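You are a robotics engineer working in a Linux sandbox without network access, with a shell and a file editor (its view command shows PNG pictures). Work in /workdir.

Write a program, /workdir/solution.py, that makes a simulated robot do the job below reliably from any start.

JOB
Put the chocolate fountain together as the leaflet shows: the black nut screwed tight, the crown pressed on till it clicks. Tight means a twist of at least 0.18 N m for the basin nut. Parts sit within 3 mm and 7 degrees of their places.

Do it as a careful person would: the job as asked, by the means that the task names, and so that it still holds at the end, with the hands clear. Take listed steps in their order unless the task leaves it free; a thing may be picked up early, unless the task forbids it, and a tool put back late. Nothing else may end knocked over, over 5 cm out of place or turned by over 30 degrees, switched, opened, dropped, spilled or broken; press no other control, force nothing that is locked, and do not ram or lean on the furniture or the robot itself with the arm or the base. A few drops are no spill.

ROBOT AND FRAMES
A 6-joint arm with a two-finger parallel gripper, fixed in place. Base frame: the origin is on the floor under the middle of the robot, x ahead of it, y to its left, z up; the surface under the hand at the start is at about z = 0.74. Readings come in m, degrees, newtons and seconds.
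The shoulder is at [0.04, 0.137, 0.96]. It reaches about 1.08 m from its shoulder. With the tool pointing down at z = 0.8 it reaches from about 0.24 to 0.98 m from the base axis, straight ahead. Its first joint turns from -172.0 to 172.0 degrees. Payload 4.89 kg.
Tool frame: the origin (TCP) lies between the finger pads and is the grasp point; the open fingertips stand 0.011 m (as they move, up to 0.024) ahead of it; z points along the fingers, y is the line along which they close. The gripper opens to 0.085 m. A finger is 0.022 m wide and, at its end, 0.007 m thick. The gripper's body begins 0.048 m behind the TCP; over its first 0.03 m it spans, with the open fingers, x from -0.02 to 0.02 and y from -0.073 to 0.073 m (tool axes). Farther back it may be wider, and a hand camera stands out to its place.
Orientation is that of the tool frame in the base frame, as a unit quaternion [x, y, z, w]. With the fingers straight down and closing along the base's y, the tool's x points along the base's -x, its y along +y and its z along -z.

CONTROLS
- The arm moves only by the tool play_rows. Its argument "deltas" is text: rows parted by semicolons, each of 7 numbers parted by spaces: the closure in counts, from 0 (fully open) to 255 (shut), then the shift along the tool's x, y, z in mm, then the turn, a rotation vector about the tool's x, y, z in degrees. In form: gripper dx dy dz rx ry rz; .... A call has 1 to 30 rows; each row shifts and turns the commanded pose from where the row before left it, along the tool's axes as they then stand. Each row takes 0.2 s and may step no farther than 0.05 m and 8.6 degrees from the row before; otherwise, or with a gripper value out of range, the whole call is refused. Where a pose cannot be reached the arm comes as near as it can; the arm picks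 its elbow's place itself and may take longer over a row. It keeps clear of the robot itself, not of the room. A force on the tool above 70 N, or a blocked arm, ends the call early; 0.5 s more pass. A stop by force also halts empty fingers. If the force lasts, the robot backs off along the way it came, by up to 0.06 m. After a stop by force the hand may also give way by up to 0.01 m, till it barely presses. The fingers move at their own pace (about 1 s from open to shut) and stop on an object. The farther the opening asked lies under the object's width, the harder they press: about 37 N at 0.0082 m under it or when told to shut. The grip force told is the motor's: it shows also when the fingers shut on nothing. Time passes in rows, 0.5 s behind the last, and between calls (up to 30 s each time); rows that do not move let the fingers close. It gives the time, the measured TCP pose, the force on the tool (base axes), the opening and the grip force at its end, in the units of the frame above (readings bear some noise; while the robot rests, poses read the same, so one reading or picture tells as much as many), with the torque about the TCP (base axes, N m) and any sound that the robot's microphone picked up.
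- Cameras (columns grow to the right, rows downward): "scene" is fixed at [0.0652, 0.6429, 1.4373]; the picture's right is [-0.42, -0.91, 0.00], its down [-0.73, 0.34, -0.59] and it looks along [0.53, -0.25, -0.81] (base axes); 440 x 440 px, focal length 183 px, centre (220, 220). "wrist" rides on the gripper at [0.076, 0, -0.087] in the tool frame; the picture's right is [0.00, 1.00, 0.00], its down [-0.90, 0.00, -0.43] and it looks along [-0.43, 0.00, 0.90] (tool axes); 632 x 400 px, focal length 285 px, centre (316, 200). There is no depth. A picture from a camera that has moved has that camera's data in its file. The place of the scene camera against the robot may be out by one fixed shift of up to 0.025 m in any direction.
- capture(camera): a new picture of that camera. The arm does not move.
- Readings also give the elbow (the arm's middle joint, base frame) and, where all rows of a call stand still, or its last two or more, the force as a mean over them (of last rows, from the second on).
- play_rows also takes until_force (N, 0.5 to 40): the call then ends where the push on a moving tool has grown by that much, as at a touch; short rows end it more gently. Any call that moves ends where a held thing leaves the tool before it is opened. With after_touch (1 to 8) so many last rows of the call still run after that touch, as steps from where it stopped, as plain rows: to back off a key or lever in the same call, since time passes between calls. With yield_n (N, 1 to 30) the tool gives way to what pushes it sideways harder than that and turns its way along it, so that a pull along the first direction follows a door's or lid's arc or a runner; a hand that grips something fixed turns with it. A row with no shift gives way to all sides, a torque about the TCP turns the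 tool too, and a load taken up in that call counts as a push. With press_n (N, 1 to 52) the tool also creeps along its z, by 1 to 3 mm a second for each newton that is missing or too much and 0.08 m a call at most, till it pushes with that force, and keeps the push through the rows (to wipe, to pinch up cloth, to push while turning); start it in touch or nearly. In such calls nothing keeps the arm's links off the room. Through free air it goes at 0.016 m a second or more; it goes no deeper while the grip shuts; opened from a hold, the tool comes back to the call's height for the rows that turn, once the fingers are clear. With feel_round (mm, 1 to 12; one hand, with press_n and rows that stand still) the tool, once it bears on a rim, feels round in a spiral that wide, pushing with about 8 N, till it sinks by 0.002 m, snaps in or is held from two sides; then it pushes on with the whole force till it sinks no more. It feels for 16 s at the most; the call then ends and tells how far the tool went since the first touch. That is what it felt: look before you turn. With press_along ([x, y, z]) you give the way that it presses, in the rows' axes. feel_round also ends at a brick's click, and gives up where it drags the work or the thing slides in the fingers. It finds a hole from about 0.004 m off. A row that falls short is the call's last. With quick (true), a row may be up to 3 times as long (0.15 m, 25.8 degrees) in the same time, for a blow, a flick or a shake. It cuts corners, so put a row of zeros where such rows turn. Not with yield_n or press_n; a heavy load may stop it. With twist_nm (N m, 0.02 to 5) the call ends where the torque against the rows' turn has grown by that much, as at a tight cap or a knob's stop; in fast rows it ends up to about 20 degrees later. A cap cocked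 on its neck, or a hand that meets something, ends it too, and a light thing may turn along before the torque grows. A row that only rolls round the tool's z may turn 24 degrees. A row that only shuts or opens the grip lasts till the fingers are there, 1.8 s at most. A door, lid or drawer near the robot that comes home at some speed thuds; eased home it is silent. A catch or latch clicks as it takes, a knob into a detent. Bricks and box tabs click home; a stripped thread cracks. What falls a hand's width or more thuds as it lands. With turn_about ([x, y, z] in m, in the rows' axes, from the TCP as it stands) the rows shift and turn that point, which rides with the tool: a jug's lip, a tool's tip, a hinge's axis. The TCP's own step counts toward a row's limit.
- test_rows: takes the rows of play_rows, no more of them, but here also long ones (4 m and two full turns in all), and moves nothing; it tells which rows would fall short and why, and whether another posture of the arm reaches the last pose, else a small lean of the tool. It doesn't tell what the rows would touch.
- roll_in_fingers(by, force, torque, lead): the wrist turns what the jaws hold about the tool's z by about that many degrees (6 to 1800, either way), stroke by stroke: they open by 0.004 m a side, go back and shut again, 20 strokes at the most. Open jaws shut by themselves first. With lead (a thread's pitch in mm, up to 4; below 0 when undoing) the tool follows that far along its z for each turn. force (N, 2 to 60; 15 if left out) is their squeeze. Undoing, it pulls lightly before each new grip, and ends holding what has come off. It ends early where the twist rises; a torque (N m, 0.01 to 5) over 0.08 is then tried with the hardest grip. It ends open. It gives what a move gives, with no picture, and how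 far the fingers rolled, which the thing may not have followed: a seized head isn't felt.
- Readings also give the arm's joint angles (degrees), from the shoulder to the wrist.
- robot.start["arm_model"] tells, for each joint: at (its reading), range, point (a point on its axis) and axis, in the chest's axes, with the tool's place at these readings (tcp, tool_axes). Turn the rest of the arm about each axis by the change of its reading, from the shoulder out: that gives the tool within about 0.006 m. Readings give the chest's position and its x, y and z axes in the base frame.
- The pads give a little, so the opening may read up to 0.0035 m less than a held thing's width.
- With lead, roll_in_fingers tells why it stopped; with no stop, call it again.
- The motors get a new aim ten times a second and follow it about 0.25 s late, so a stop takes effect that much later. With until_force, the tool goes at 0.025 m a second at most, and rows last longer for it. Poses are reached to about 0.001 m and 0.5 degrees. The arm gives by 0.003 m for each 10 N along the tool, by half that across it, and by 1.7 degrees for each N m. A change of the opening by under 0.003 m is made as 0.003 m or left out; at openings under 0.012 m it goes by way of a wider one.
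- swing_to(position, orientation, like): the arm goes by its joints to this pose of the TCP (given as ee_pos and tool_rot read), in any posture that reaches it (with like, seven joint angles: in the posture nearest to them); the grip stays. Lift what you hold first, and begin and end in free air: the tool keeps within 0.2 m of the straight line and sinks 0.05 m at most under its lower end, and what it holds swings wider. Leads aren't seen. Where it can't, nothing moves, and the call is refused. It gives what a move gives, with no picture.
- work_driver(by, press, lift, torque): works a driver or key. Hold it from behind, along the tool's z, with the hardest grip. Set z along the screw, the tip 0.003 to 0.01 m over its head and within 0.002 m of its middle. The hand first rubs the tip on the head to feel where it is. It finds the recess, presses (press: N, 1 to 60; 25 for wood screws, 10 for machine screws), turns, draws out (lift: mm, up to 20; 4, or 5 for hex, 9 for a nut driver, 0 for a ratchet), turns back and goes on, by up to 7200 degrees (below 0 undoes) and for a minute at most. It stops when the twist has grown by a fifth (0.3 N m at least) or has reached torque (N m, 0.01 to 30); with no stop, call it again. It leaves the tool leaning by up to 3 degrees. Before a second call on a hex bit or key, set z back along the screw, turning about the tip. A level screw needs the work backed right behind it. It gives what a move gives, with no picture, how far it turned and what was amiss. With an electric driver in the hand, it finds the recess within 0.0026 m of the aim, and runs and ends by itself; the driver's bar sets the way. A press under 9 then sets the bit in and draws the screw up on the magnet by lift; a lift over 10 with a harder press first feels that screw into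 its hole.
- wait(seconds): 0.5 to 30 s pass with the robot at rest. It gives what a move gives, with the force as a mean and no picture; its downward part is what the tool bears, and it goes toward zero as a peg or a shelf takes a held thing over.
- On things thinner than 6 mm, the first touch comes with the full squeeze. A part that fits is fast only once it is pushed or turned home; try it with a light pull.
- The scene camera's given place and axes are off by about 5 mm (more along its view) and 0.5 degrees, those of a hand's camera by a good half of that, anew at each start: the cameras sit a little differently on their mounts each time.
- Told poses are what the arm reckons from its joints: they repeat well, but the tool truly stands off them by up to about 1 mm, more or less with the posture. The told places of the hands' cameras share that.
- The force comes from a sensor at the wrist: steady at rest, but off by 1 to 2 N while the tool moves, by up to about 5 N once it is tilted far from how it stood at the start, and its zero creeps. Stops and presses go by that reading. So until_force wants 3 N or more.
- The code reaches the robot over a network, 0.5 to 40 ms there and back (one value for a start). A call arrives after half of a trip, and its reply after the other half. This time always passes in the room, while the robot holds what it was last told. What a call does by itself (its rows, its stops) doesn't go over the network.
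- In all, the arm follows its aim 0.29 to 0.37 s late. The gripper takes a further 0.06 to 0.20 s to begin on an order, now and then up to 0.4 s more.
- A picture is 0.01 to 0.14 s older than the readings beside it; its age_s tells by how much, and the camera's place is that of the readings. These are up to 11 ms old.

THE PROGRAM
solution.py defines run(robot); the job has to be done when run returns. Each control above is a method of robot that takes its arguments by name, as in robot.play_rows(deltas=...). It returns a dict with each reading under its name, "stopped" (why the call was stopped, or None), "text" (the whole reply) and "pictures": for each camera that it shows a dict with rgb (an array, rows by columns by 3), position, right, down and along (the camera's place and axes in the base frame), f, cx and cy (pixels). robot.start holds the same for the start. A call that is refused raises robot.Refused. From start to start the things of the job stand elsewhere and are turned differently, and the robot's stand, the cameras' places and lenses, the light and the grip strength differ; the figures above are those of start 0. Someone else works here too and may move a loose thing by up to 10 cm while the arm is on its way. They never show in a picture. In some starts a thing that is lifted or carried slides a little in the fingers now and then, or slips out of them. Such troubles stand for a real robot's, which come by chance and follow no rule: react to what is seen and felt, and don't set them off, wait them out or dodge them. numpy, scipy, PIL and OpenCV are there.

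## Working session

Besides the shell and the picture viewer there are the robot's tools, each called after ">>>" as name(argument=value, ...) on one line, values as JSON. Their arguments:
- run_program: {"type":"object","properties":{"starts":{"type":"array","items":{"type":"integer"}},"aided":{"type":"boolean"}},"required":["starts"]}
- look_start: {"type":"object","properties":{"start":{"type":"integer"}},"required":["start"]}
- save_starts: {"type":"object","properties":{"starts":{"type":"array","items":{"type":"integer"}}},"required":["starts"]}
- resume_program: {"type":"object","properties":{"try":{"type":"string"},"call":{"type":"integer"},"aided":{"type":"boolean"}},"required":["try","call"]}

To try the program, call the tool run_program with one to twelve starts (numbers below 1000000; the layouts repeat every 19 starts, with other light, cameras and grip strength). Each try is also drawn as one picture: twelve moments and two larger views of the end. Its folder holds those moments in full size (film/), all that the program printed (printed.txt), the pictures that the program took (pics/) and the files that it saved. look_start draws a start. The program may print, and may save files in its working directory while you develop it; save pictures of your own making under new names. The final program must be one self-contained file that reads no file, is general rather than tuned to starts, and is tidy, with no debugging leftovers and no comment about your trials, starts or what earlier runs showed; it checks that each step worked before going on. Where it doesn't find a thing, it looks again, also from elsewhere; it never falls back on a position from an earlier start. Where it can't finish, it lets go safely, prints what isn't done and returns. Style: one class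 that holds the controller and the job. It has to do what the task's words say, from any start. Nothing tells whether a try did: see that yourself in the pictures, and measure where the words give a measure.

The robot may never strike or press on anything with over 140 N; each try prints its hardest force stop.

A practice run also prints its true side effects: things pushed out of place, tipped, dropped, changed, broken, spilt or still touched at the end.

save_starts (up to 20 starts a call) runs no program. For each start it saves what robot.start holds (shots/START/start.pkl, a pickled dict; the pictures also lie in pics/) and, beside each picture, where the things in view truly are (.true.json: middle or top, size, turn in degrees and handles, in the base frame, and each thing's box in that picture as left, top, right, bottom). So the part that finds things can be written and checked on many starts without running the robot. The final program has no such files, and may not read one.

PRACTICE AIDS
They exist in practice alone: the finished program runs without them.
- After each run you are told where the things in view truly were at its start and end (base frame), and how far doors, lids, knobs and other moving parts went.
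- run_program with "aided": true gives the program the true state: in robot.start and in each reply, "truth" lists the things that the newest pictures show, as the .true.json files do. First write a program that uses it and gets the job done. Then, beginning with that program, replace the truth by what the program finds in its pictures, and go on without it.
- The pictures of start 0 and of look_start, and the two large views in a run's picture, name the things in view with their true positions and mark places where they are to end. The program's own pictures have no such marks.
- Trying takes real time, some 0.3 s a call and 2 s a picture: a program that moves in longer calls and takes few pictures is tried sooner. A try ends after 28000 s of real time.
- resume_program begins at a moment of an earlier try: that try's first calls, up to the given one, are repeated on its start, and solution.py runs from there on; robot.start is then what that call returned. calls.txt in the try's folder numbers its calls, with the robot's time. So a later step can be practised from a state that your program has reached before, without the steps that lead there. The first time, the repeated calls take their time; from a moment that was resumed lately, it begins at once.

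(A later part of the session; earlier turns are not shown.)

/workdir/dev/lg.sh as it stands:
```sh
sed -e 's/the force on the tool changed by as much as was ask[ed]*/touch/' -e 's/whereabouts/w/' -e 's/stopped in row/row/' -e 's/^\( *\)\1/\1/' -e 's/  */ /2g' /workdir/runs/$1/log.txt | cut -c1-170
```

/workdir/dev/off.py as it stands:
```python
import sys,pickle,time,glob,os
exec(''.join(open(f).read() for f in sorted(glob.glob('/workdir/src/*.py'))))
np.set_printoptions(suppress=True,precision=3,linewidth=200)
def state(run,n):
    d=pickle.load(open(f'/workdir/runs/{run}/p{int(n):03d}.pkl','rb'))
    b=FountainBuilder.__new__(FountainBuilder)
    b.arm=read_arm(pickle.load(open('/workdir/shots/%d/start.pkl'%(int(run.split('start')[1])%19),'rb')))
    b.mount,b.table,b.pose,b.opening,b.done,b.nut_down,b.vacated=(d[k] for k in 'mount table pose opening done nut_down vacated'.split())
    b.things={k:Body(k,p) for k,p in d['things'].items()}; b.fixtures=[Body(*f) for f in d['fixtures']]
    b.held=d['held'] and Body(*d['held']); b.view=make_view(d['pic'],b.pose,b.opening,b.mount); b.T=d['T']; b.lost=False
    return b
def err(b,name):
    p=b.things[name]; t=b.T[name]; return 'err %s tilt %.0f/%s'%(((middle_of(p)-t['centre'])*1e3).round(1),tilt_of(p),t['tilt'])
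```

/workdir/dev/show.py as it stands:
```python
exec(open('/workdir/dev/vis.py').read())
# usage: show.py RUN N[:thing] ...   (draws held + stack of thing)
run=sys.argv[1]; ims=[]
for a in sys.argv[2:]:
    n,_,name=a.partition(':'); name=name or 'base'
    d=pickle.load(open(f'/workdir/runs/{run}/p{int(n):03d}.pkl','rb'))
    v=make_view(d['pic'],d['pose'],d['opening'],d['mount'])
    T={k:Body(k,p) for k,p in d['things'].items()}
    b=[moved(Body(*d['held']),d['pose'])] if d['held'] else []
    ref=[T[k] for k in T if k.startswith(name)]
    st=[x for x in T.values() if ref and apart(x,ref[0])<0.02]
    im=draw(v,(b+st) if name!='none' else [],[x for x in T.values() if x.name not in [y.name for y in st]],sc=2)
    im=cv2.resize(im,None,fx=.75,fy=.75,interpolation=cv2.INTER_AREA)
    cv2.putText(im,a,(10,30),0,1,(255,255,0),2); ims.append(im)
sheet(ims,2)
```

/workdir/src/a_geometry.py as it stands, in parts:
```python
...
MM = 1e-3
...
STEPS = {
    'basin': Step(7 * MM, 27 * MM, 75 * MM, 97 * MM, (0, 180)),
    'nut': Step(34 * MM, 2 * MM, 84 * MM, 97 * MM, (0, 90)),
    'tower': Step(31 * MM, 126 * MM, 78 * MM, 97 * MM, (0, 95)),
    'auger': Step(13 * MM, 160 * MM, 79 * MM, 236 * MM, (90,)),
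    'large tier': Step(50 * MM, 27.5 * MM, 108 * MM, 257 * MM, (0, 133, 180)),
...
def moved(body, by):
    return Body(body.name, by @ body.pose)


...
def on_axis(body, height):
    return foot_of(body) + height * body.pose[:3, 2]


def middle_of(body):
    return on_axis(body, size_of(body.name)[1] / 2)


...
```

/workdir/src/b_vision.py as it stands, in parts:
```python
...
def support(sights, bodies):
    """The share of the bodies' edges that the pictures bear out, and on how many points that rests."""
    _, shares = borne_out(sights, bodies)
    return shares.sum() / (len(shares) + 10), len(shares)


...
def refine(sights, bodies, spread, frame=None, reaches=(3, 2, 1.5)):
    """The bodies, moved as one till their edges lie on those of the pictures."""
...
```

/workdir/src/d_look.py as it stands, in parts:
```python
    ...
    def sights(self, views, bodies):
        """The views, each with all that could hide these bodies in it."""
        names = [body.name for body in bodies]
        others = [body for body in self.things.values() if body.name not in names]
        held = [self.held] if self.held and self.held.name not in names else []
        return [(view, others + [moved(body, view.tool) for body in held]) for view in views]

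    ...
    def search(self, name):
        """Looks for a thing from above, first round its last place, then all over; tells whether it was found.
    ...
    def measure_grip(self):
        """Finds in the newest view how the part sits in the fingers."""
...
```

View /workdir/dev/m.png

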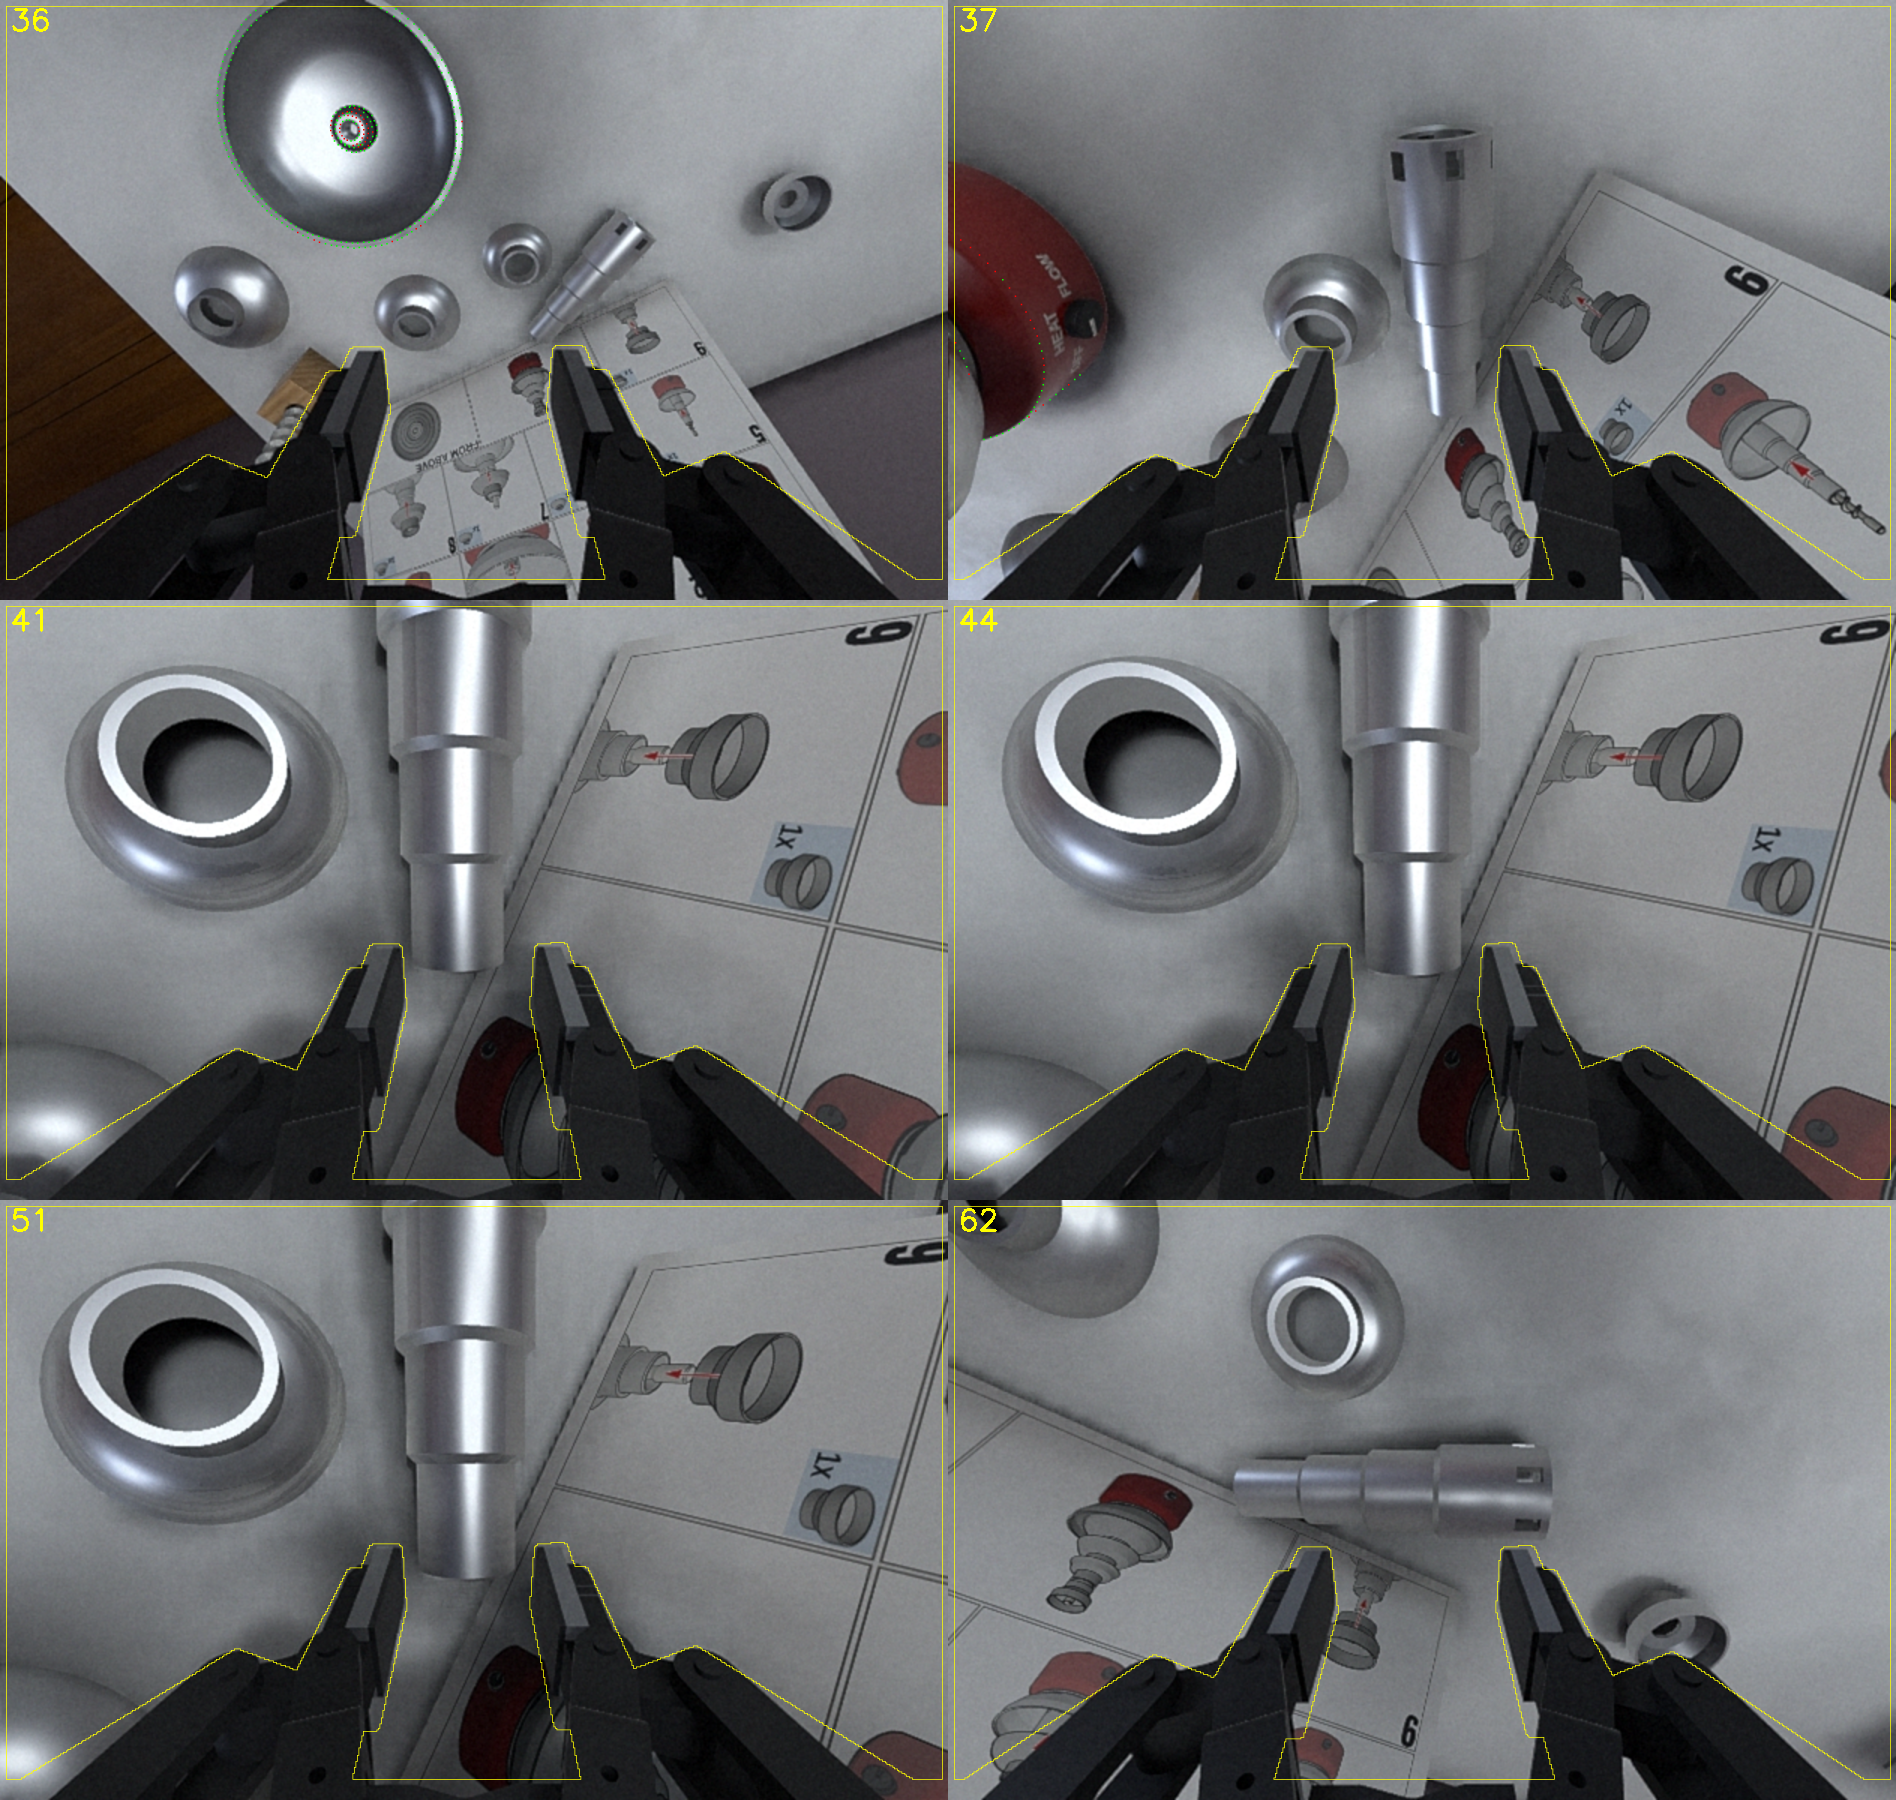

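```bash
cd /workdir; bash dev/lg.sh 024_start46 | sed -n '/install nut/,/install tower/p' | cut -c1-150; bash dev/lg.sh 024_start44 | sed -n '/put_on nut/,/tighten/p' | cut -c1-150;  OMP_NUM_THREADS=1 python3 dev/show.py 024_start46 25 26 32 33 36 44
```

```text
install nut c48 t114
 pick nut c48 t114
  plan_pick lean 0 spare 20 
  w p21 nut there 0.58/145 err[ 0.5 -0.6 0.2] 
  w p22 nut there 0.61/144 err[ 0.5 -0.5 0.2] 
  w p23 nut there 0.64/177 err[ 0.7 -0.6 0.2] 
 put_on nut c59 t132
  w p24 base there 0.78/500 err[ 0.7 -0.7 -0.2] | g0.63 d0.2 a0.9 rel[-0.5 0.3 27.8] err[-0.2 -0.4 -0.5] tilt 1/0 
  w p25 base there 0.78/499 err[ 0.7 -0.7 -0.3] | g0.56 d0.4 a0.6 rel[-0.3 -0.8 28.2] err[ 0.1 -0.5 -0.3] tilt 1/1 
  lower nut c63 t140
    ! c65 row 4: touch F [0.6, -0.1, 0.2] Tz -0.02 gap 0.0326
   w p26 base there 0.85/448 err[ 0.5 -0.5 -0.1] | g0.56 d0.4 a0.5 rel[ 0.7 -0.1 11.1] err[-0.2 -0.7 -1.1] tilt 1/1 
    ! c68 row 4: touch F [0.5, -0.7, -0.3] Tz -0.01 gap 0.0326
   w p27 base there 0.86/456 err[ 0.6 -0.8 -0.3] | g0.57 d0.2 a0.2 rel[ 0. -0.2 10.2] err[ 0.3 -1. -1.2] tilt 0/1 
    ! c71 row 4: touch F [0.3, 0.0, -0.2] Tz -0.04 gap 0.0326
   w p28 base there 0.87/450 err[ 0.6 -0.6 -0.3] | g0.53 d0.3 a0.2 rel[ 0.1 -0.1 11.2] err[ 0.2 -0.7 -0.3] tilt 0/1 
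    ! c74 row 3: touch F [-0.4, -0.3, 0.9] Tz -0.03 gap 0.0326
   w p29 base there 0.87/450 err[ 0.6 -0.5 -0.2] | g0.55 d0.5 a0.1 rel[ 0.8 0.5 11.3] err[-0. -0.1 -1.1] tilt 1/1 
   -> False
  w p30 base there 0.79/509 err[ 0.4 -0.5 -0.1] | g0.56 d0.2 a0.5 rel[ 0.3 0.5 27.7] err[-0.6 -0.1 -0.5] tilt 0/1 
  w p31 base there 0.77/502 err[ 0.6 -0.8 -0.3] | g0.58 d0.0 a0.1 rel[-0.5 0.2 27.9] err[-0.3 -0.6 -0.6] tilt 0/1 
  lower nut c81 t160
    ! c83 row 4: touch F [0.2, -0.5, -0.6] Tz -0.04 gap 0.0326
   w p32 base there 0.84/453 err[ 0.6 -0.7 -0.2] | g0.56 d0.3 a0.5 rel[-0.1 -0.5 10.8] err[ 0.1 -0.3 -0.5] tilt 0/2 
    ! c86 row 7: touch F [-0.6, -0.3, 0.2] Tz -0.03 gap 0.0326
   w p33 base there 0.81/505 err[-0. -0.4 -0.3] | g0.50 d14.8 a0.1 rel[ 7.8 6.4 -10.3] err[ 7.4 6. -10.7] tilt 0/0 
   -> False
  w p34 base there 0.81/460 err[ 0.5 0.1 -0.2] | g0.61 d21.9 a3.6 rel[-7.5 -5.6 45.6] err[-0.7 -1.9 3.2] tilt 3/1 
  w p35 base there 0.81/499 err[0.7 0.1 0. ] | g0.61 d4.2 a3.1 rel[ 1.4 0.9 24.4] err[ 0.9 0.2 -0.7] tilt 3/2 
  lower nut c92 t174
    ! c94 row 7: touch F [0.0, 0.4, 1.2] Tz -0.02 gap 0.0326
   w p36 base there 0.80/518 err[ 0.2 -0.7 0. ] | g0.50 d17.6 a1.8 rel[ 8.7 9.5 -12.6] err[ 8.4 8.6 -12.7] tilt 2/0 
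   -> False
  -> False
 set_down c96 t180
   ! c101 row 13: touch F [-0.1, -0.8, 1.5] Tz -0.04 gap 0.0326
 -> False
install nut c103 t193
 pick nut c103 t193
  plan_pick lean -0 spare 20 
  w p39 nut there 0.58/143 err[ 0.6 -0.7 0.3] 
  w p40 nut there 0.63/144 err[ 0.8 -0.7 0.3] 
  w p41 nut there 0.63/178 err[ 0.9 -0.6 0.3] 
 put_on nut c114 t206
  w p42 base there 0.78/510 err[ 0.5 -0.1 -0.1] | g0.60 d0.7 a0.6 rel[ 0.8 0.9 27.4] err[-0. -0.2 -0.9] tilt 1/0 
  w p43 base there 0.78/502 err[ 0.3 0.1 -0.2] | g0.59 d0.1 a0.1 rel[ 0.4 -0.4 27.6] err[ 0.3 -0.3 -0.7] tilt 0/1 
  lower nut c118 t214
    ! c120 row 9: touch F [0.3, -0.4, 0.3] Tz -0.03 gap 0.0333
   w p44 base there 0.82/497 err[ 0.3 -0. -0.1] | g0.50 d10.9 a2.1 rel[ 5.3 5.5 -7.9] err[ 5.3 5.5 -8.1] tilt 2/0 
   -> False
  w p45 base there 0.80/460 err[ 0.7 -0.5 -0.3] | g0.62 d14.2 a4.2 rel[-5.6 -5.7 38.3] err[-0.5 -1.7 1.8] tilt 4/2 
  w p46 base there 0.76/514 err[ 0.5 -0.6 -0.3] | g0.59 d0.3 a0.7 rel[-0.3 0.7 28.1] err[-1.1 -1. 1.7] tilt 1/3 
  lower nut c126 t225
    ! c128 row 3: touch F [0.6, -0.6, 0.5] Tz -0.01 gap 0.0333
   w p47 base there 0.86/454 err[ 0.7 -0.6 -0.2] | g0.57 d2.7 a1.6 rel[ 0.8 0.4 10.4] err[ 0.2 -0.1 -1. ] tilt 1/2 
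    ! c131 row 7: touch F [-0.5, -0.4, 0.0] Tz -0.05 gap 0.0333
   w p48 base there 0.84/475 err[ 0.5 -0.4 -0.3] | g0.42 d0.7 a0.3 rel[-0.7 -0.3 0.7] err[-0.5 -0.7 0.3] tilt 1/0 
   -> True
  -> True
  w p49 base there 0.76/624 err[ 0.8 -0.5 -0.5] 
 measure_seat nut True 0.50/122 lost False err[ 0.4 -0.5 -0.7] tilt 0/0 
 -> True
tighten c136 t237
 w p50 base there 0.77/650 err[ 0.6 -0.4 -0.4] 
 w p51 base there 0.79/624 err[ 0.6 -0.7 -0. ] 
 screw_down c142 t246
   ! c144 the twist at the wrist rose to the torque asked for F [0.2, -0.2, 0.3] Tz -0.04 gap 0.0486
  -> True
 twist_holds c144 t339
   ! c147 row 3: the torque grew by the amount asked; the commanded p F [-0.1, -0.6, 0.9] Tz -0.3 gap 0.0326
  -> True
  w p52 base there 0.81/655 err[ 0.4 0.2 -0.2] 
 measure_seat nut True 0.74/112 lost False err[ 0.2 0.1 -0.3] tilt 0/0 
 -> True
install tower c151 t347
 put_on nut c59 t138
  w p24 base there 0.81/496 err[0.9 0.9 0.4] | g0.62 d0.7 a0.7 rel[-0.5 0.1 28.7] err[-0.5 0.1 -0.1] tilt 1/0 
  w p25 base there 0.79/497 err[0.7 0.8 0.1] | g0.60 d0.0 a0.1 rel[ 0.5 -0.6 27.6] err[-0.7 0.2 -0.5] tilt 0/1 
  lower nut c63 t147
    ! c65 row 5: touch F [0.0, 0.3, 1.0] Tz 0.02 gap 0.0338
   w p26 base there 0.87/443 err[0.8 1. 0.4] | g0.56 d0.3 a0.8 rel[ 0.1 0.4 11. ] err[0.1 0.4 0.3] tilt 0/1 
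    ! c68 row 4: touch F [-0.3, -0.1, 1.6] Tz 0.02 gap 0.0338
   w p27 base there 0.88/442 err[0.9 1.1 0.5] | g0.56 d0.2 a0.6 rel[ 0.1 0.2 11.1] err[0.1 0.4 0.4] tilt 1/1 
    ! c71 row 4: touch F [0.5, 0.3, 0.4] Tz 0.02 gap 0.0338
   w p28 base there 0.87/441 err[0.8 0.8 0.2] | g0.57 d0.1 a1.5 rel[ 0.2 0.4 10.8] err[ 0.3 -0.6 -0.2] tilt 3/3 
    ! c74 row 7: touch F [0.0, 1.2, 1.1] Tz 0.03 gap 0.0338
   w p29 base there 0.88/457 err[0.5 0.8 0.3] | g0.52 d0.3 a0.4 rel[-0.8 -0.7 0.3] err[-0.2 0.1 0.4] tilt 0/0 
   -> True
  -> True
  w p30 base there 0.70/615 err[0.4 0.9 0.3] 
 measure_seat nut True 0.49/121 lost False err[0.4 0.9 0.1] tilt 0/0 
 -> True
tighten c79 t166
```

View /workdir/dev/m.png

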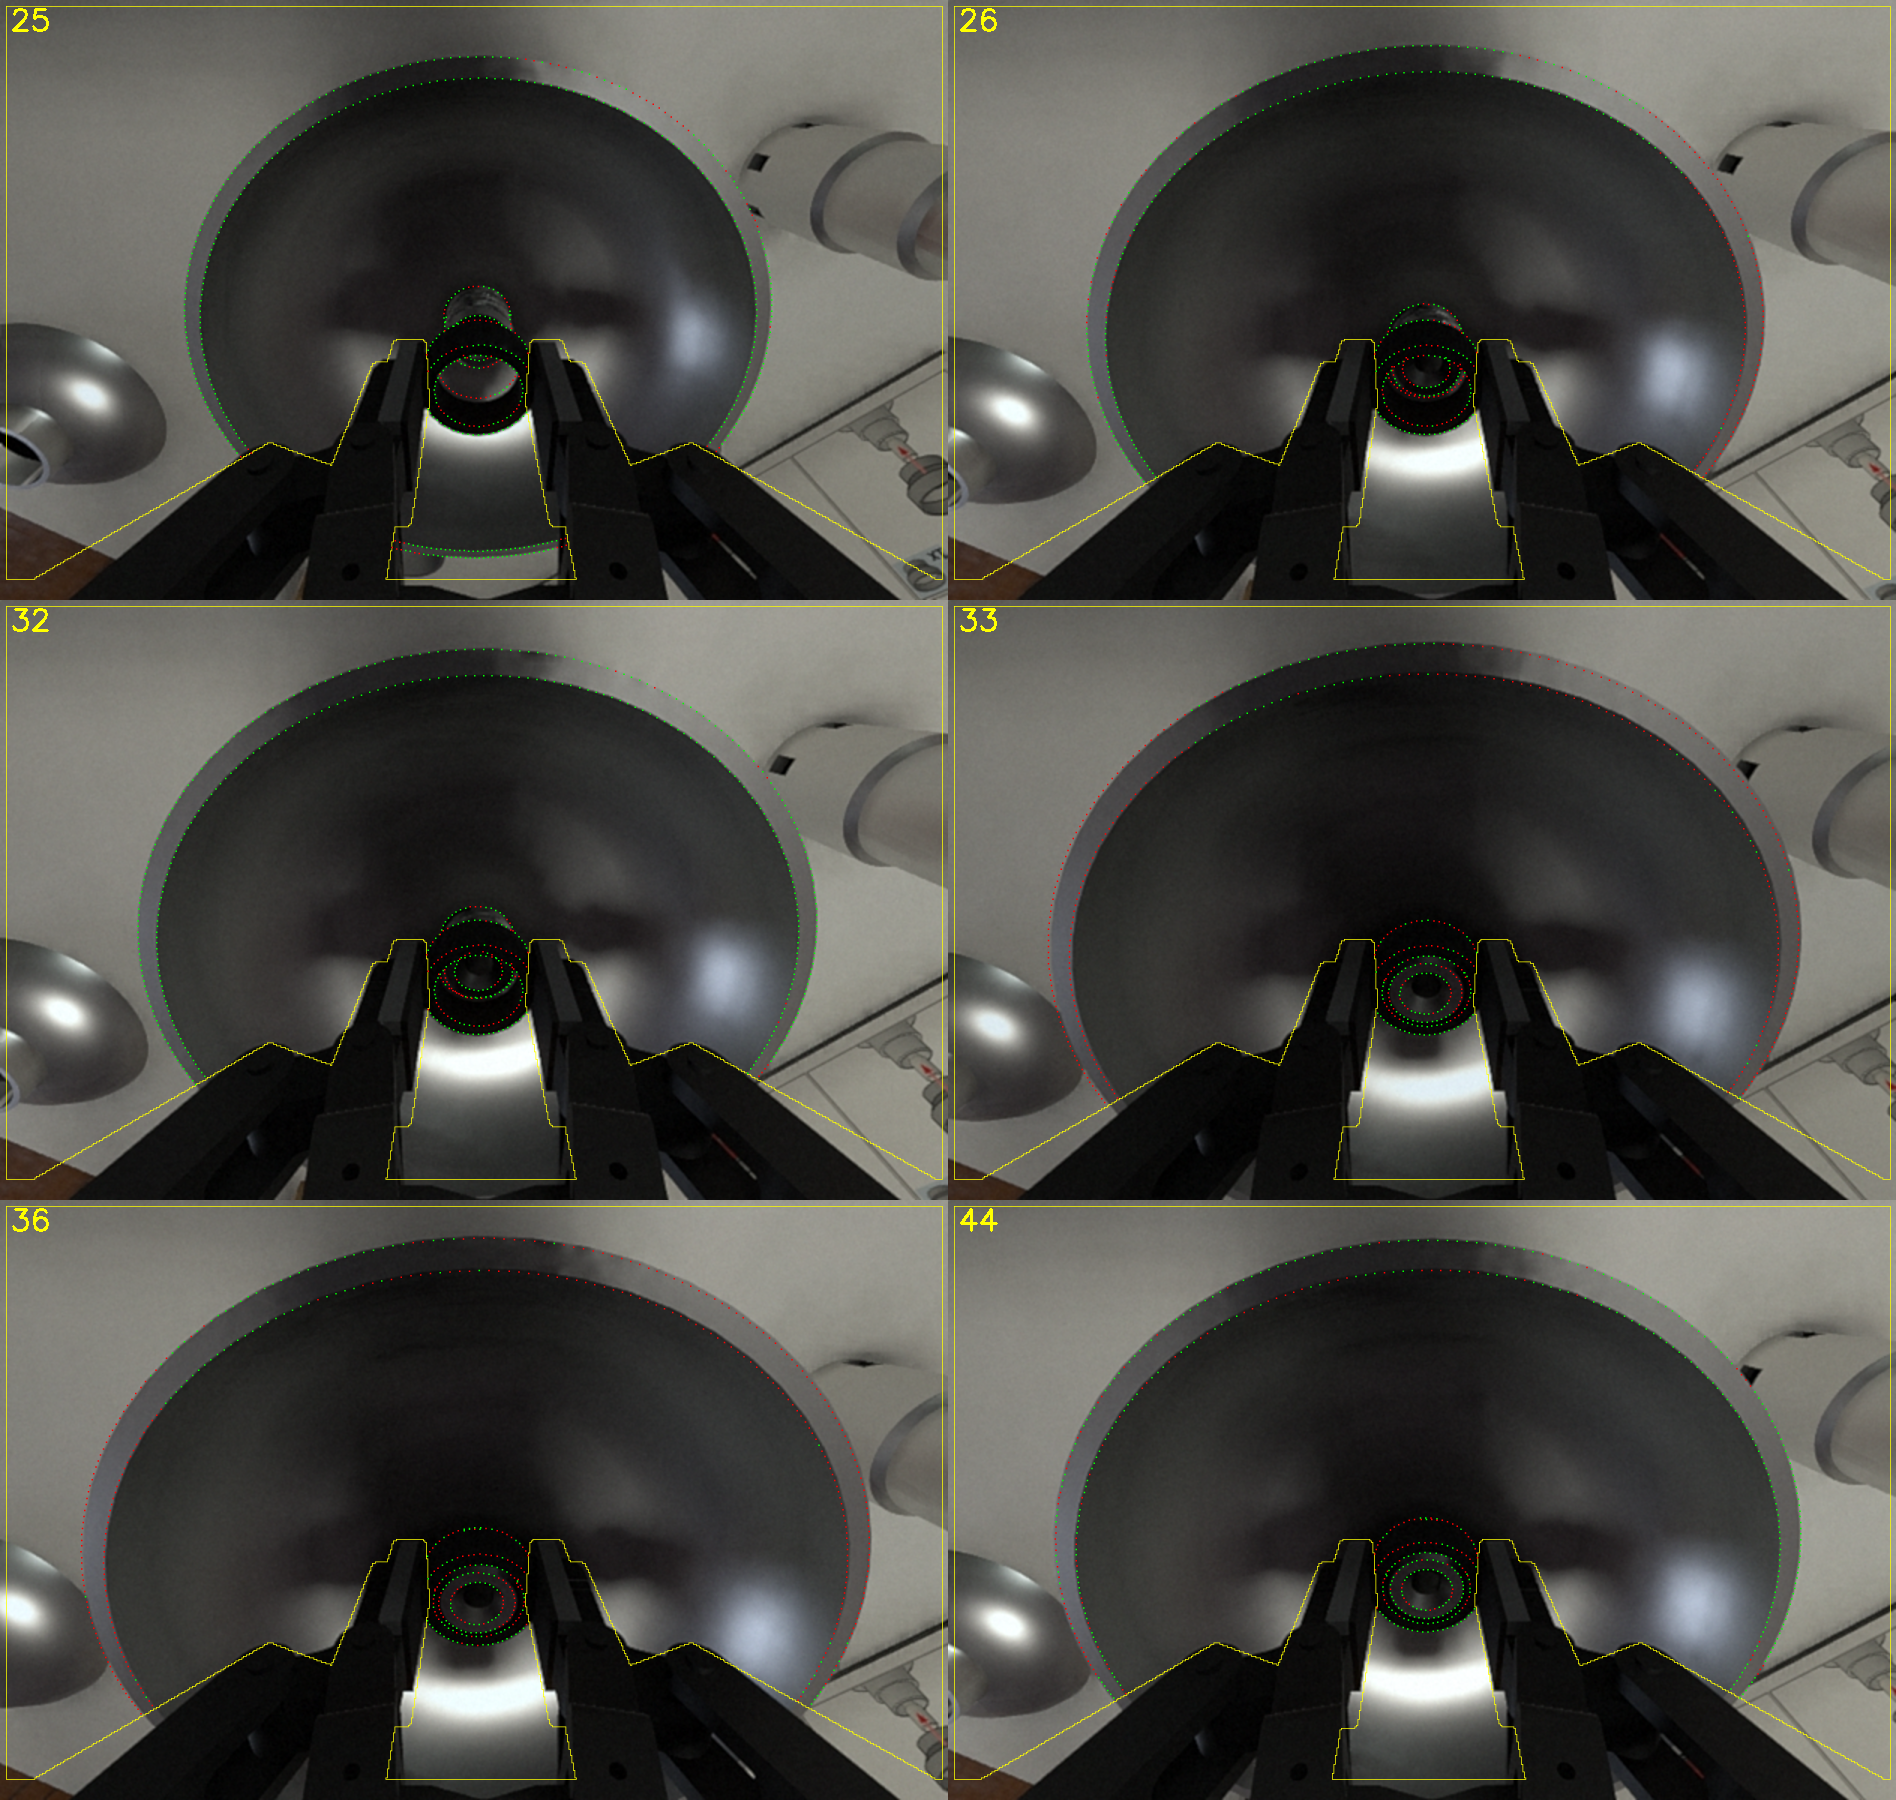

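```bash
cd /workdir; cat > dev/t20.py <<'EOF'
exec(open('/workdir/dev/off.py').read())
import re
# all views with a held part where the log shows a jump, and all nut views at the seat
todo=[]
for r in sorted(glob.glob('/workdir/runs/01[789]*')+glob.glob('/workdir/runs/02*')):
    for l in open(r+'/log.txt'):
        m=re.search(r'whereabouts p(\d+) base .*g([\d.]+) d([\d.]+) a([\d.]+) rel\[([^\]]*)\] err\[([^\]]*)\]',l)
        if m and float(m[3])>4: todo.append((r.split('/')[-1],int(m[1]),m[2],m[3],m[5],m[6]))
for run,n,g,d,rel,e in todo:
    b=state(run,n); old=moved(b.held,b.pose)
    if old.name=='auger': continue
    s=b.sights([b.view],[old])
    near=refine(s,[old],[3*MM,.5*MM,3*MM,.01,.05,0]); p0=support(s,near)[0]
    b.measure_grip(); new=moved(b.held,b.pose); h=STEPS[old.name].tips
    t=np.array(b.T[old.name]['centre'])
    print(run,n,old.name[:6],'near %.2f far %.2f'%(p0,support(s,[new])[0]),'move',((on_axis(new,h)-on_axis(old,h))*1e3).round(0),'err old %.1f new %.1f'%tuple(np.linalg.norm(middle_of(x)-t)*1e3 for x in (old,new)))
EOF
OMP_NUM_THREADS=1 python3 dev/t20.py; cp solution.py /tmp/solution_keep.py; cat > solution.py <<'EOF'
def run(robot):
    print(robot.start['ee_pos'])
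    r=robot.play_rows(deltas='255 0 0 0 0 0 0; 255 0 0 0 0 0 0',press_n=6,feel_round=2)
    print(r['text']); print(r['ee_pos'])
EOF
sed -n 64,68p runs/024_start46/calls.txt | cut -c1-200
```

```text
017_start1 16 basin near 0.18 far 0.78 move [ 2. -0. -3.] err old 3.8 new 2.8
017_start3 19 basin near 0.22 far 0.69 move [4. 5. 2.] err old 6.1 new 1.9
017_start5 17 basin near 0.16 far 0.84 move [-3. -3. -4.] err old 5.1 new 1.4
017_start7 19 basin near 0.33 far 0.81 move [-3. -3. -1.] err old 3.8 new 0.7
017_start7 36 tower near 0.47 far 0.63 move [ 0.  0. -5.] err old 2.4 new 2.6
018_start11 15 basin near 0.42 far 0.83 move [5. 3. 0.] err old 5.9 new 0.6
018_start12 15 basin near 0.26 far 0.83 move [4. 3. 2.] err old 5.6 new 1.5
018_start13 15 basin near 0.24 far 0.85 move [-3. -5. -1.] err old 6.0 new 0.7
018_start16 15 basin near 0.38 far 0.81 move [-3. -4.  1.] err old 5.0 new 0.8
018_start8 15 basin near 0.11 far 0.86 move [4. 5. 1.] err old 7.5 new 1.4
018_start8 67 crown near 0.19 far 0.87 move [-1.  1. -9.] err old 8.9 new 0.7
018_start9 36 tower near 0.17 far 0.60 move [ -0.  -0. -16.] err old 15.3 new 1.1
019_start10 17 basin near 0.17 far 0.76 move [-4. -6. -1.] err old 7.8 new 1.0
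019_start16 15 basin near 0.17 far 0.82 move [-3. -4. -3.] err old 4.7 new 1.3
020_start12 15 basin near 0.29 far 0.69 move [ 4.  1. -6.] err old 6.0 new 1.6
020_start12 74 tower near 0.07 far 0.74 move [-4.  0. -2.] err old 27.0 new 9.0
022_start11 15 basin near 0.36 far 0.71 move [ 6.  3. -1.] err old 7.1 new 0.9
022_start15 40 tower near 0.17 far 0.57 move [ 6.  7. -5.] err old 26.1 new 7.5
022_start2 16 basin near 0.34 far 0.82 move [ 3.  3. -2.] err old 5.2 new 1.4
022_start8 15 basin near 0.33 far 0.82 move [ 5.  3. -4.] err old 8.1 new 1.4
023_start1 18 basin near 0.41 far 0.80 move [ 4. -0. -1.] err old 4.9 new 1.4
023_start10 17 basin near 0.10 far 0.66 move [-4. -5. -2.] err old 6.7 new 0.4
023_start13 54 large  near -0.11 far 0.65 move [-0. -0. -7.] err old 7.0 new 1.1
023_start16 15 basin near 0.24 far 0.66 move [-3. -6.  2.] err old 6.6 new 0.5
023_start3 36 tower near 0.13 far 0.72 move [ -1.  -1. -16.] err old 17.3 new 1.2
023_start9 15 basin near 0.30 far 0.76 move [-3. -4. -1.] err old 4.9 new 0.7
024_start39 15 basin near 0.40 far 0.68 move [ 4.  0. -3.] err old 5.8 new 2.1
024_start41 15 basin near 0.17 far 0.72 move [-5. -5. -1.] err old 6.8 new 1.0
024_start43 15 basin near 0.31 far 0.77 move [-3. -4. -0.] err old 5.0 new 0.5
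024_start46 17 basin near 0.30 far 0.53 move [ 5.  4. -2.] err old 7.5 new 1.7
024_start46 33 nut near 0.42 far 0.50 move [  8.   7. -11.] err old 0.9 new 14.3
024_start46 34 nut near 0.29 far 0.61 move [-8. -9. 18.] err old 18.4 new 3.8
024_start46 35 nut near 0.55 far 0.61 move [ 1.  1. -4.] err old 3.4 new 1.2
024_start46 36 nut near 0.37 far 0.50 move [  9.   9. -12.] err old 0.8 new 17.5
024_start46 44 nut near 0.43 far 0.50 move [ 5.  5. -8.] err old 0.3 new 11.2
024_start46 45 nut near 0.38 far 0.62 move [-7. -7. 11.] err old 12.0 new 2.5
024_start47 15 basin near 0.20 far 0.84 move [-4. -4. -2.] err old 5.5 new 0.8
024_start48 17 basin near 0.07 far 0.74 move [-4. -4. -4.] err old 5.8 new 1.5
024_start49 15 basin near 0.47 far 0.83 move [ 4.  2. -1.] err old 4.3 new 0.4
64 142.3 s play_rows
65 143.6 s play_rows
66 143.6 s capture
67 145.4 s play_rows
68 146.7 s play_rows
```

>>> resume_program(try="024_start46", call=65, aided=true)

```text
start 46: the program ran to its end; ended at 162 s after 1 calls; force stops 0; side effects: fount nut is still touched; picture: runs/025_start46/film.png
truly, at the start (base frame, m): fountain base middle [0.405, 0.542, 0.788], turned -12.0 degrees; fountain basin middle [0.171, 0.453, 0.761], turned -63.0 degrees; fountain tower middle [0.265, 0.631, 0.819], turned 117.0 degrees; white auger middle [0.713, 0.678, 0.835], turned -71.0 degrees; large fountain tier middle [0.672, 0.43, 0.761], turned -151.0 degrees; medium fountain tier middle [0.584, 0.661, 0.758], turned -85.0 degrees; small fountain tier middle [0.4, 0.721, 0.756], turned -114.0 degrees; fountain crown middle [0.11, 0.724, 0.756], turned 172.0 degrees; pink box left lid wing middle [-0.139, 0.487, 0.741], turned to 0.0 degrees (shut 90.0, open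 0.0); box leaflet middle [-0.36, 0.709, 0.873], turned 0.0 degrees; pink box left back ear middle [-0.25, 0.497, 0.741], turned to 0.0 degrees (shut 90.0, open 0.0); pink box lid middle [-0.142, 0.39, 0.741], turned to 0.0 degrees (shut 90.0, open 0.0); pink box lid flap middle [-0.04, 0.39, 0.741], turned to 0.0 degrees (shut 90.0, open 0.0); pink box back wall middle [-0.249, 0.39, 0.741], turned to -0.0 degrees (shut 90.0, open 0.0)
truly, at the end (base frame, m): fountain base middle [0.405, 0.542, 0.788], turned -13.0 degrees; fountain basin middle [0.406, 0.545, 0.836], turned -91.0 degrees; fountain tower middle [0.265, 0.631, 0.819], turned 117.0 degrees; white auger middle [0.713, 0.678, 0.835], turned -71.0 degrees; large fountain tier middle [0.672, 0.43, 0.761], turned -151.0 degrees; medium fountain tier middle [0.584, 0.661, 0.758], turned -85.0 degrees; basin nut middle [0.406, 0.545, 0.83], turned -61.0 degrees; fountain leaflet middle [0.46, 0.891, 0.873], turned -1.0 degrees; auger stand middle [0.713, 0.678, 0.773], turned 19.0 degrees
truly, parts that move: pink box left lid wing turns from 90 (shut) to 0 (open) degrees: 0 at the start, 0 to 0 on the way, 0 at the end; pink box left back ear turns from 90 (shut) to 0 (open) degrees: 0 at the start, 0 to 0 on the way, 0 at the end; pink box lid turns from 90 (shut) to 0 (open) degrees: 0 at the start, 0 to 0 on the way, 0 at the end; pink box lid flap turns from 90 (shut) to 0 (open) degrees: 0 at the start, 0 to 0 on the way, 0 at the end; pink box back wall turns from 90 (shut) to 0 (open) degrees: -0 at the start, -0 to -0 on the way, -0 at the end; pink box right lid wing turns from 90 (shut) to 0 (open) degrees: 0 at the start, 0 to 0 on the way, 0 at the end; pink box right back ear turns from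 90 (shut) to 0 (open) degrees: 0 at the start, 0 to 0 on the way, 0 at the end
[0.4064, 0.5434, 0.8593]
clock: 162.4
ee_pos: [0.4052, 0.5437, 0.8482]
tool_rot: [-0.367, 0.93, 0.009, 0.011]
force: [1.8, 2.2, 4.6]
mean force: [-0.05, -0.42, 5.22]
ft_torque: [0.11, 0.13, -0.01]
finger_gap: 0.0326
gripper_force: 34.7
joint angles: [45.4, 30.1, 0.0, 97.6, 129.3, 89.6, 2.4]
elbow: [0.205, 0.157, 1.328]
joints allow a turn about the tool's z of: [170.0, -170.0]
the tool went since the first touch: [-0.0002, -0.0002, -0.0001]
chest position: [-0.0001, -0.0, 0.9601]
chest axes: [[1.0, 0.0, 0.0], [0.0, 1.0, 0.0], [0.0, 0.0, 1.0]]
[0.4052, 0.5437, 0.8482]
```

```bash
cd /workdir; cat > solution.py <<'EOF'
def run(robot):
    print(robot.start['ee_pos'], robot.start['clock'])
    for kw in (dict(press_n=6),dict(press_n=6,feel_round=2)):
        r=robot.play_rows(deltas='; '.join(['255 0 0 0 0 0 0']*10),**kw)
        print(kw,r['ee_pos'],r['force'],r['clock'],r['stopped'],[l for l in r['text'].split('\n') if 'first touch' in l])
EOF
grep -n "touch" <(bash dev/lg.sh 024_start49) | head -4
```

```text
12:    ! c39 row 11: touch F [0.9, 0.3, -1.8] Tz 0.02 gap 0.0041
29:    ! c61 row 4: touch F [-0.3, 0.2, -0.2] Tz 0.01 gap 0.0328
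31:    ! c64 row 4: touch F [-0.1, 0.2, -0.3] Tz -0.01 gap 0.0328
33:    ! c67 row 7: touch F [0.0, 1.1, 0.4] Tz 0.02 gap 0.0328
```

>>> resume_program(try="024_start44", call=65, aided=true)

```text
start 44: the program ran to its end; ended at 157 s after 2 calls; force stops 0; side effects: fount nut is still touched; picture: runs/026_start44/film.png
truly, at the start (base frame, m): fountain base middle [0.392, 0.601, 0.788], turned -179.0 degrees; fountain basin middle [0.176, 0.618, 0.761], turned 178.0 degrees; fountain tower middle [0.509, 0.591, 0.819], turned -15.0 degrees; white auger middle [0.724, 0.742, 0.835], turned -98.0 degrees; large fountain tier middle [0.705, 0.593, 0.761], turned -160.0 degrees; medium fountain tier middle [0.518, 0.745, 0.758], turned -88.0 degrees; small fountain tier middle [0.32, 0.747, 0.756], turned 2.0 degrees; basin nut middle [0.593, 0.446, 0.746], turned -32.0 degrees; fountain crown middle [0.111, 0.798, 0.756], turned -114.0 degrees; pink box left lid wing middle [-0.139, 0.537, 0.741], turned to 0.0 degrees (shut 90.0, open 0.0); pink box lid flap middle [-0.04, 0.44, 0.741], turned to 0.0 degrees (shut 90.0, open 0.0); pink box lid middle [-0.142, 0.44, 0.741], turned to 0.0 degrees (shut 90.0, open 0.0); pink box left back ear middle [-0.25, 0.547, 0.741], turned to 0.0 degrees (shut 90.0, open 0.0); pink box back wall middle [-0.249, 0.44, 0.741], turned to -0.0 degrees (shut 90.0, open 0.0); box leaflet middle [-0.36, 0.759, 0.873], turned 0.0 degrees; pink box right lid wing middle [-0.139, 0.343, 0.741], turned to 0.0 degrees (shut 90.0, open 0.0)
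truly, at the end (base frame, m): fountain base middle [0.392, 0.601, 0.788], turned -179.0 degrees; fountain basin middle [0.393, 0.599, 0.836], turned 163.0 degrees; fountain tower middle [0.509, 0.591, 0.819], turned -15.0 degrees; white auger middle [0.724, 0.742, 0.835], turned -98.0 degrees; large fountain tier middle [0.705, 0.593, 0.761], turned -160.0 degrees; medium fountain tier middle [0.518, 0.745, 0.758], turned -88.0 degrees; small fountain tier middle [0.32, 0.747, 0.756], turned 2.0 degrees; basin nut middle [0.392, 0.598, 0.83], turned -10.0 degrees; fountain crown middle [0.111, 0.798, 0.756], turned -114.0 degrees; fountain leaflet middle [0.505, 0.923, 0.873], turned -2.0 degrees; auger stand middle [0.724, 0.742, 0.773], turned -8.0 degrees
truly, parts that move: pink box left lid wing turns from 90 (shut) to 0 (open) degrees: 0 at the start, 0 to 0 on the way, 0 at the end; pink box lid flap turns from 90 (shut) to 0 (open) degrees: 0 at the start, 0 to 0 on the way, 0 at the end; pink box lid turns from 90 (shut) to 0 (open) degrees: 0 at the start, 0 to 0 on the way, 0 at the end; pink box left back ear turns from 90 (shut) to 0 (open) degrees: 0 at the start, 0 to 0 on the way, 0 at the end; pink box back wall turns from 90 (shut) to 0 (open) degrees: -0 at the start, -0 to -0 on the way, -0 at the end; pink box right lid wing turns from 90 (shut) to 0 (open) degrees: 0 at the start, 0 to 0 on the way, 0 at the end; pink box right back ear turns from 90 (shut) to 0 (open) degrees: 0 at the start, 0 to 0 on the way, 0 at the end; pink box right side turns from 90 (shut) to 0 (open) degrees: -0 at the start, -0 to -0 on the way, -0 at the end
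[0.3923, 0.5985, 0.8598] 150.3
{'press_n': 6} [0.3922, 0.5983, 0.8593] [-0.6, -0.5, 5.1] 153.0 None []
{'press_n': 6, 'feel_round': 2} [0.3915, 0.5974, 0.8491] [-0.3, 0.6, 1.5] 156.6 stopped in row 10: it sank and bears again, or is held from two sides; the commanded pose is now the measured one ['the tool went since the first touch: [-0.0009, -0.001, -0.0104]']
```

>>> resume_program(try="024_start49", call=61, aided=true)

```text
start 49: the program ran to its end; ended at 142 s after 2 calls; force stops 0; side effects: fount nut is still touched; picture: runs/027_start49/film.png
truly, at the start (base frame, m): fountain base middle [0.442, 0.509, 0.788], turned -158.0 degrees; fountain basin middle [0.2, 0.492, 0.761], turned -103.0 degrees; fountain tower middle [0.204, 0.645, 0.819], turned 38.0 degrees; white auger middle [0.675, 0.712, 0.835], turned -73.0 degrees; large fountain tier middle [0.692, 0.58, 0.761], turned -171.0 degrees; medium fountain tier middle [0.518, 0.698, 0.758], turned 146.0 degrees; small fountain tier middle [0.373, 0.7, 0.756], turned -86.0 degrees; basin nut middle [0.472, 0.33, 0.746], turned -180.0 degrees; fountain crown middle [0.123, 0.762, 0.756], turned 25.0 degrees
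truly, at the end (base frame, m): fountain base middle [0.442, 0.509, 0.788], turned -158.0 degrees; fountain basin middle [0.444, 0.506, 0.836], turned -124.0 degrees; fountain tower middle [0.204, 0.645, 0.819], turned 38.0 degrees; white auger middle [0.675, 0.712, 0.835], turned -73.0 degrees; large fountain tier middle [0.692, 0.58, 0.761], turned -171.0 degrees; medium fountain tier middle [0.518, 0.698, 0.758], turned 146.0 degrees; small fountain tier middle [0.373, 0.7, 0.756], turned -86.0 degrees; basin nut middle [0.443, 0.506, 0.83], turned 172.0 degrees; fountain crown middle [0.123, 0.762, 0.756], turned 25.0 degrees; auger stand middle [0.675, 0.712, 0.773], turned 17.0 degrees; fountain leaflet middle [0.46, 0.884, 0.873], turned 0.0 degrees
truly, parts that move: pink box lid flap turns from 90 (shut) to 0 (open) degrees: 0 at the start, 0 to 0 on the way, 0 at the end; pink box left lid wing turns from 90 (shut) to 0 (open) degrees: 0 at the start, 0 to 0 on the way, 0 at the end; pink box lid turns from 90 (shut) to 0 (open) degrees: 0 at the start, 0 to 0 on the way, 0 at the end; pink box right lid wing turns from 90 (shut) to 0 (open) degrees: 0 at the start, 0 to 0 on the way, 0 at the end
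[0.4441, 0.5052, 0.8601] 134.0
{'press_n': 6} [0.4435, 0.5055, 0.8497] [-4.3, -0.6, 4.7] 136.7 None []
{'press_n': 6, 'feel_round': 2} [0.443, 0.5055, 0.8496] [-0.7, 0.9, 0.1] 141.6 stopped in row 10: it sank and bears again, or is held from two sides; the commanded pose is now the measured one ['the tool went since the first touch: [-0.0005, 0.0, -0.0001]']
```

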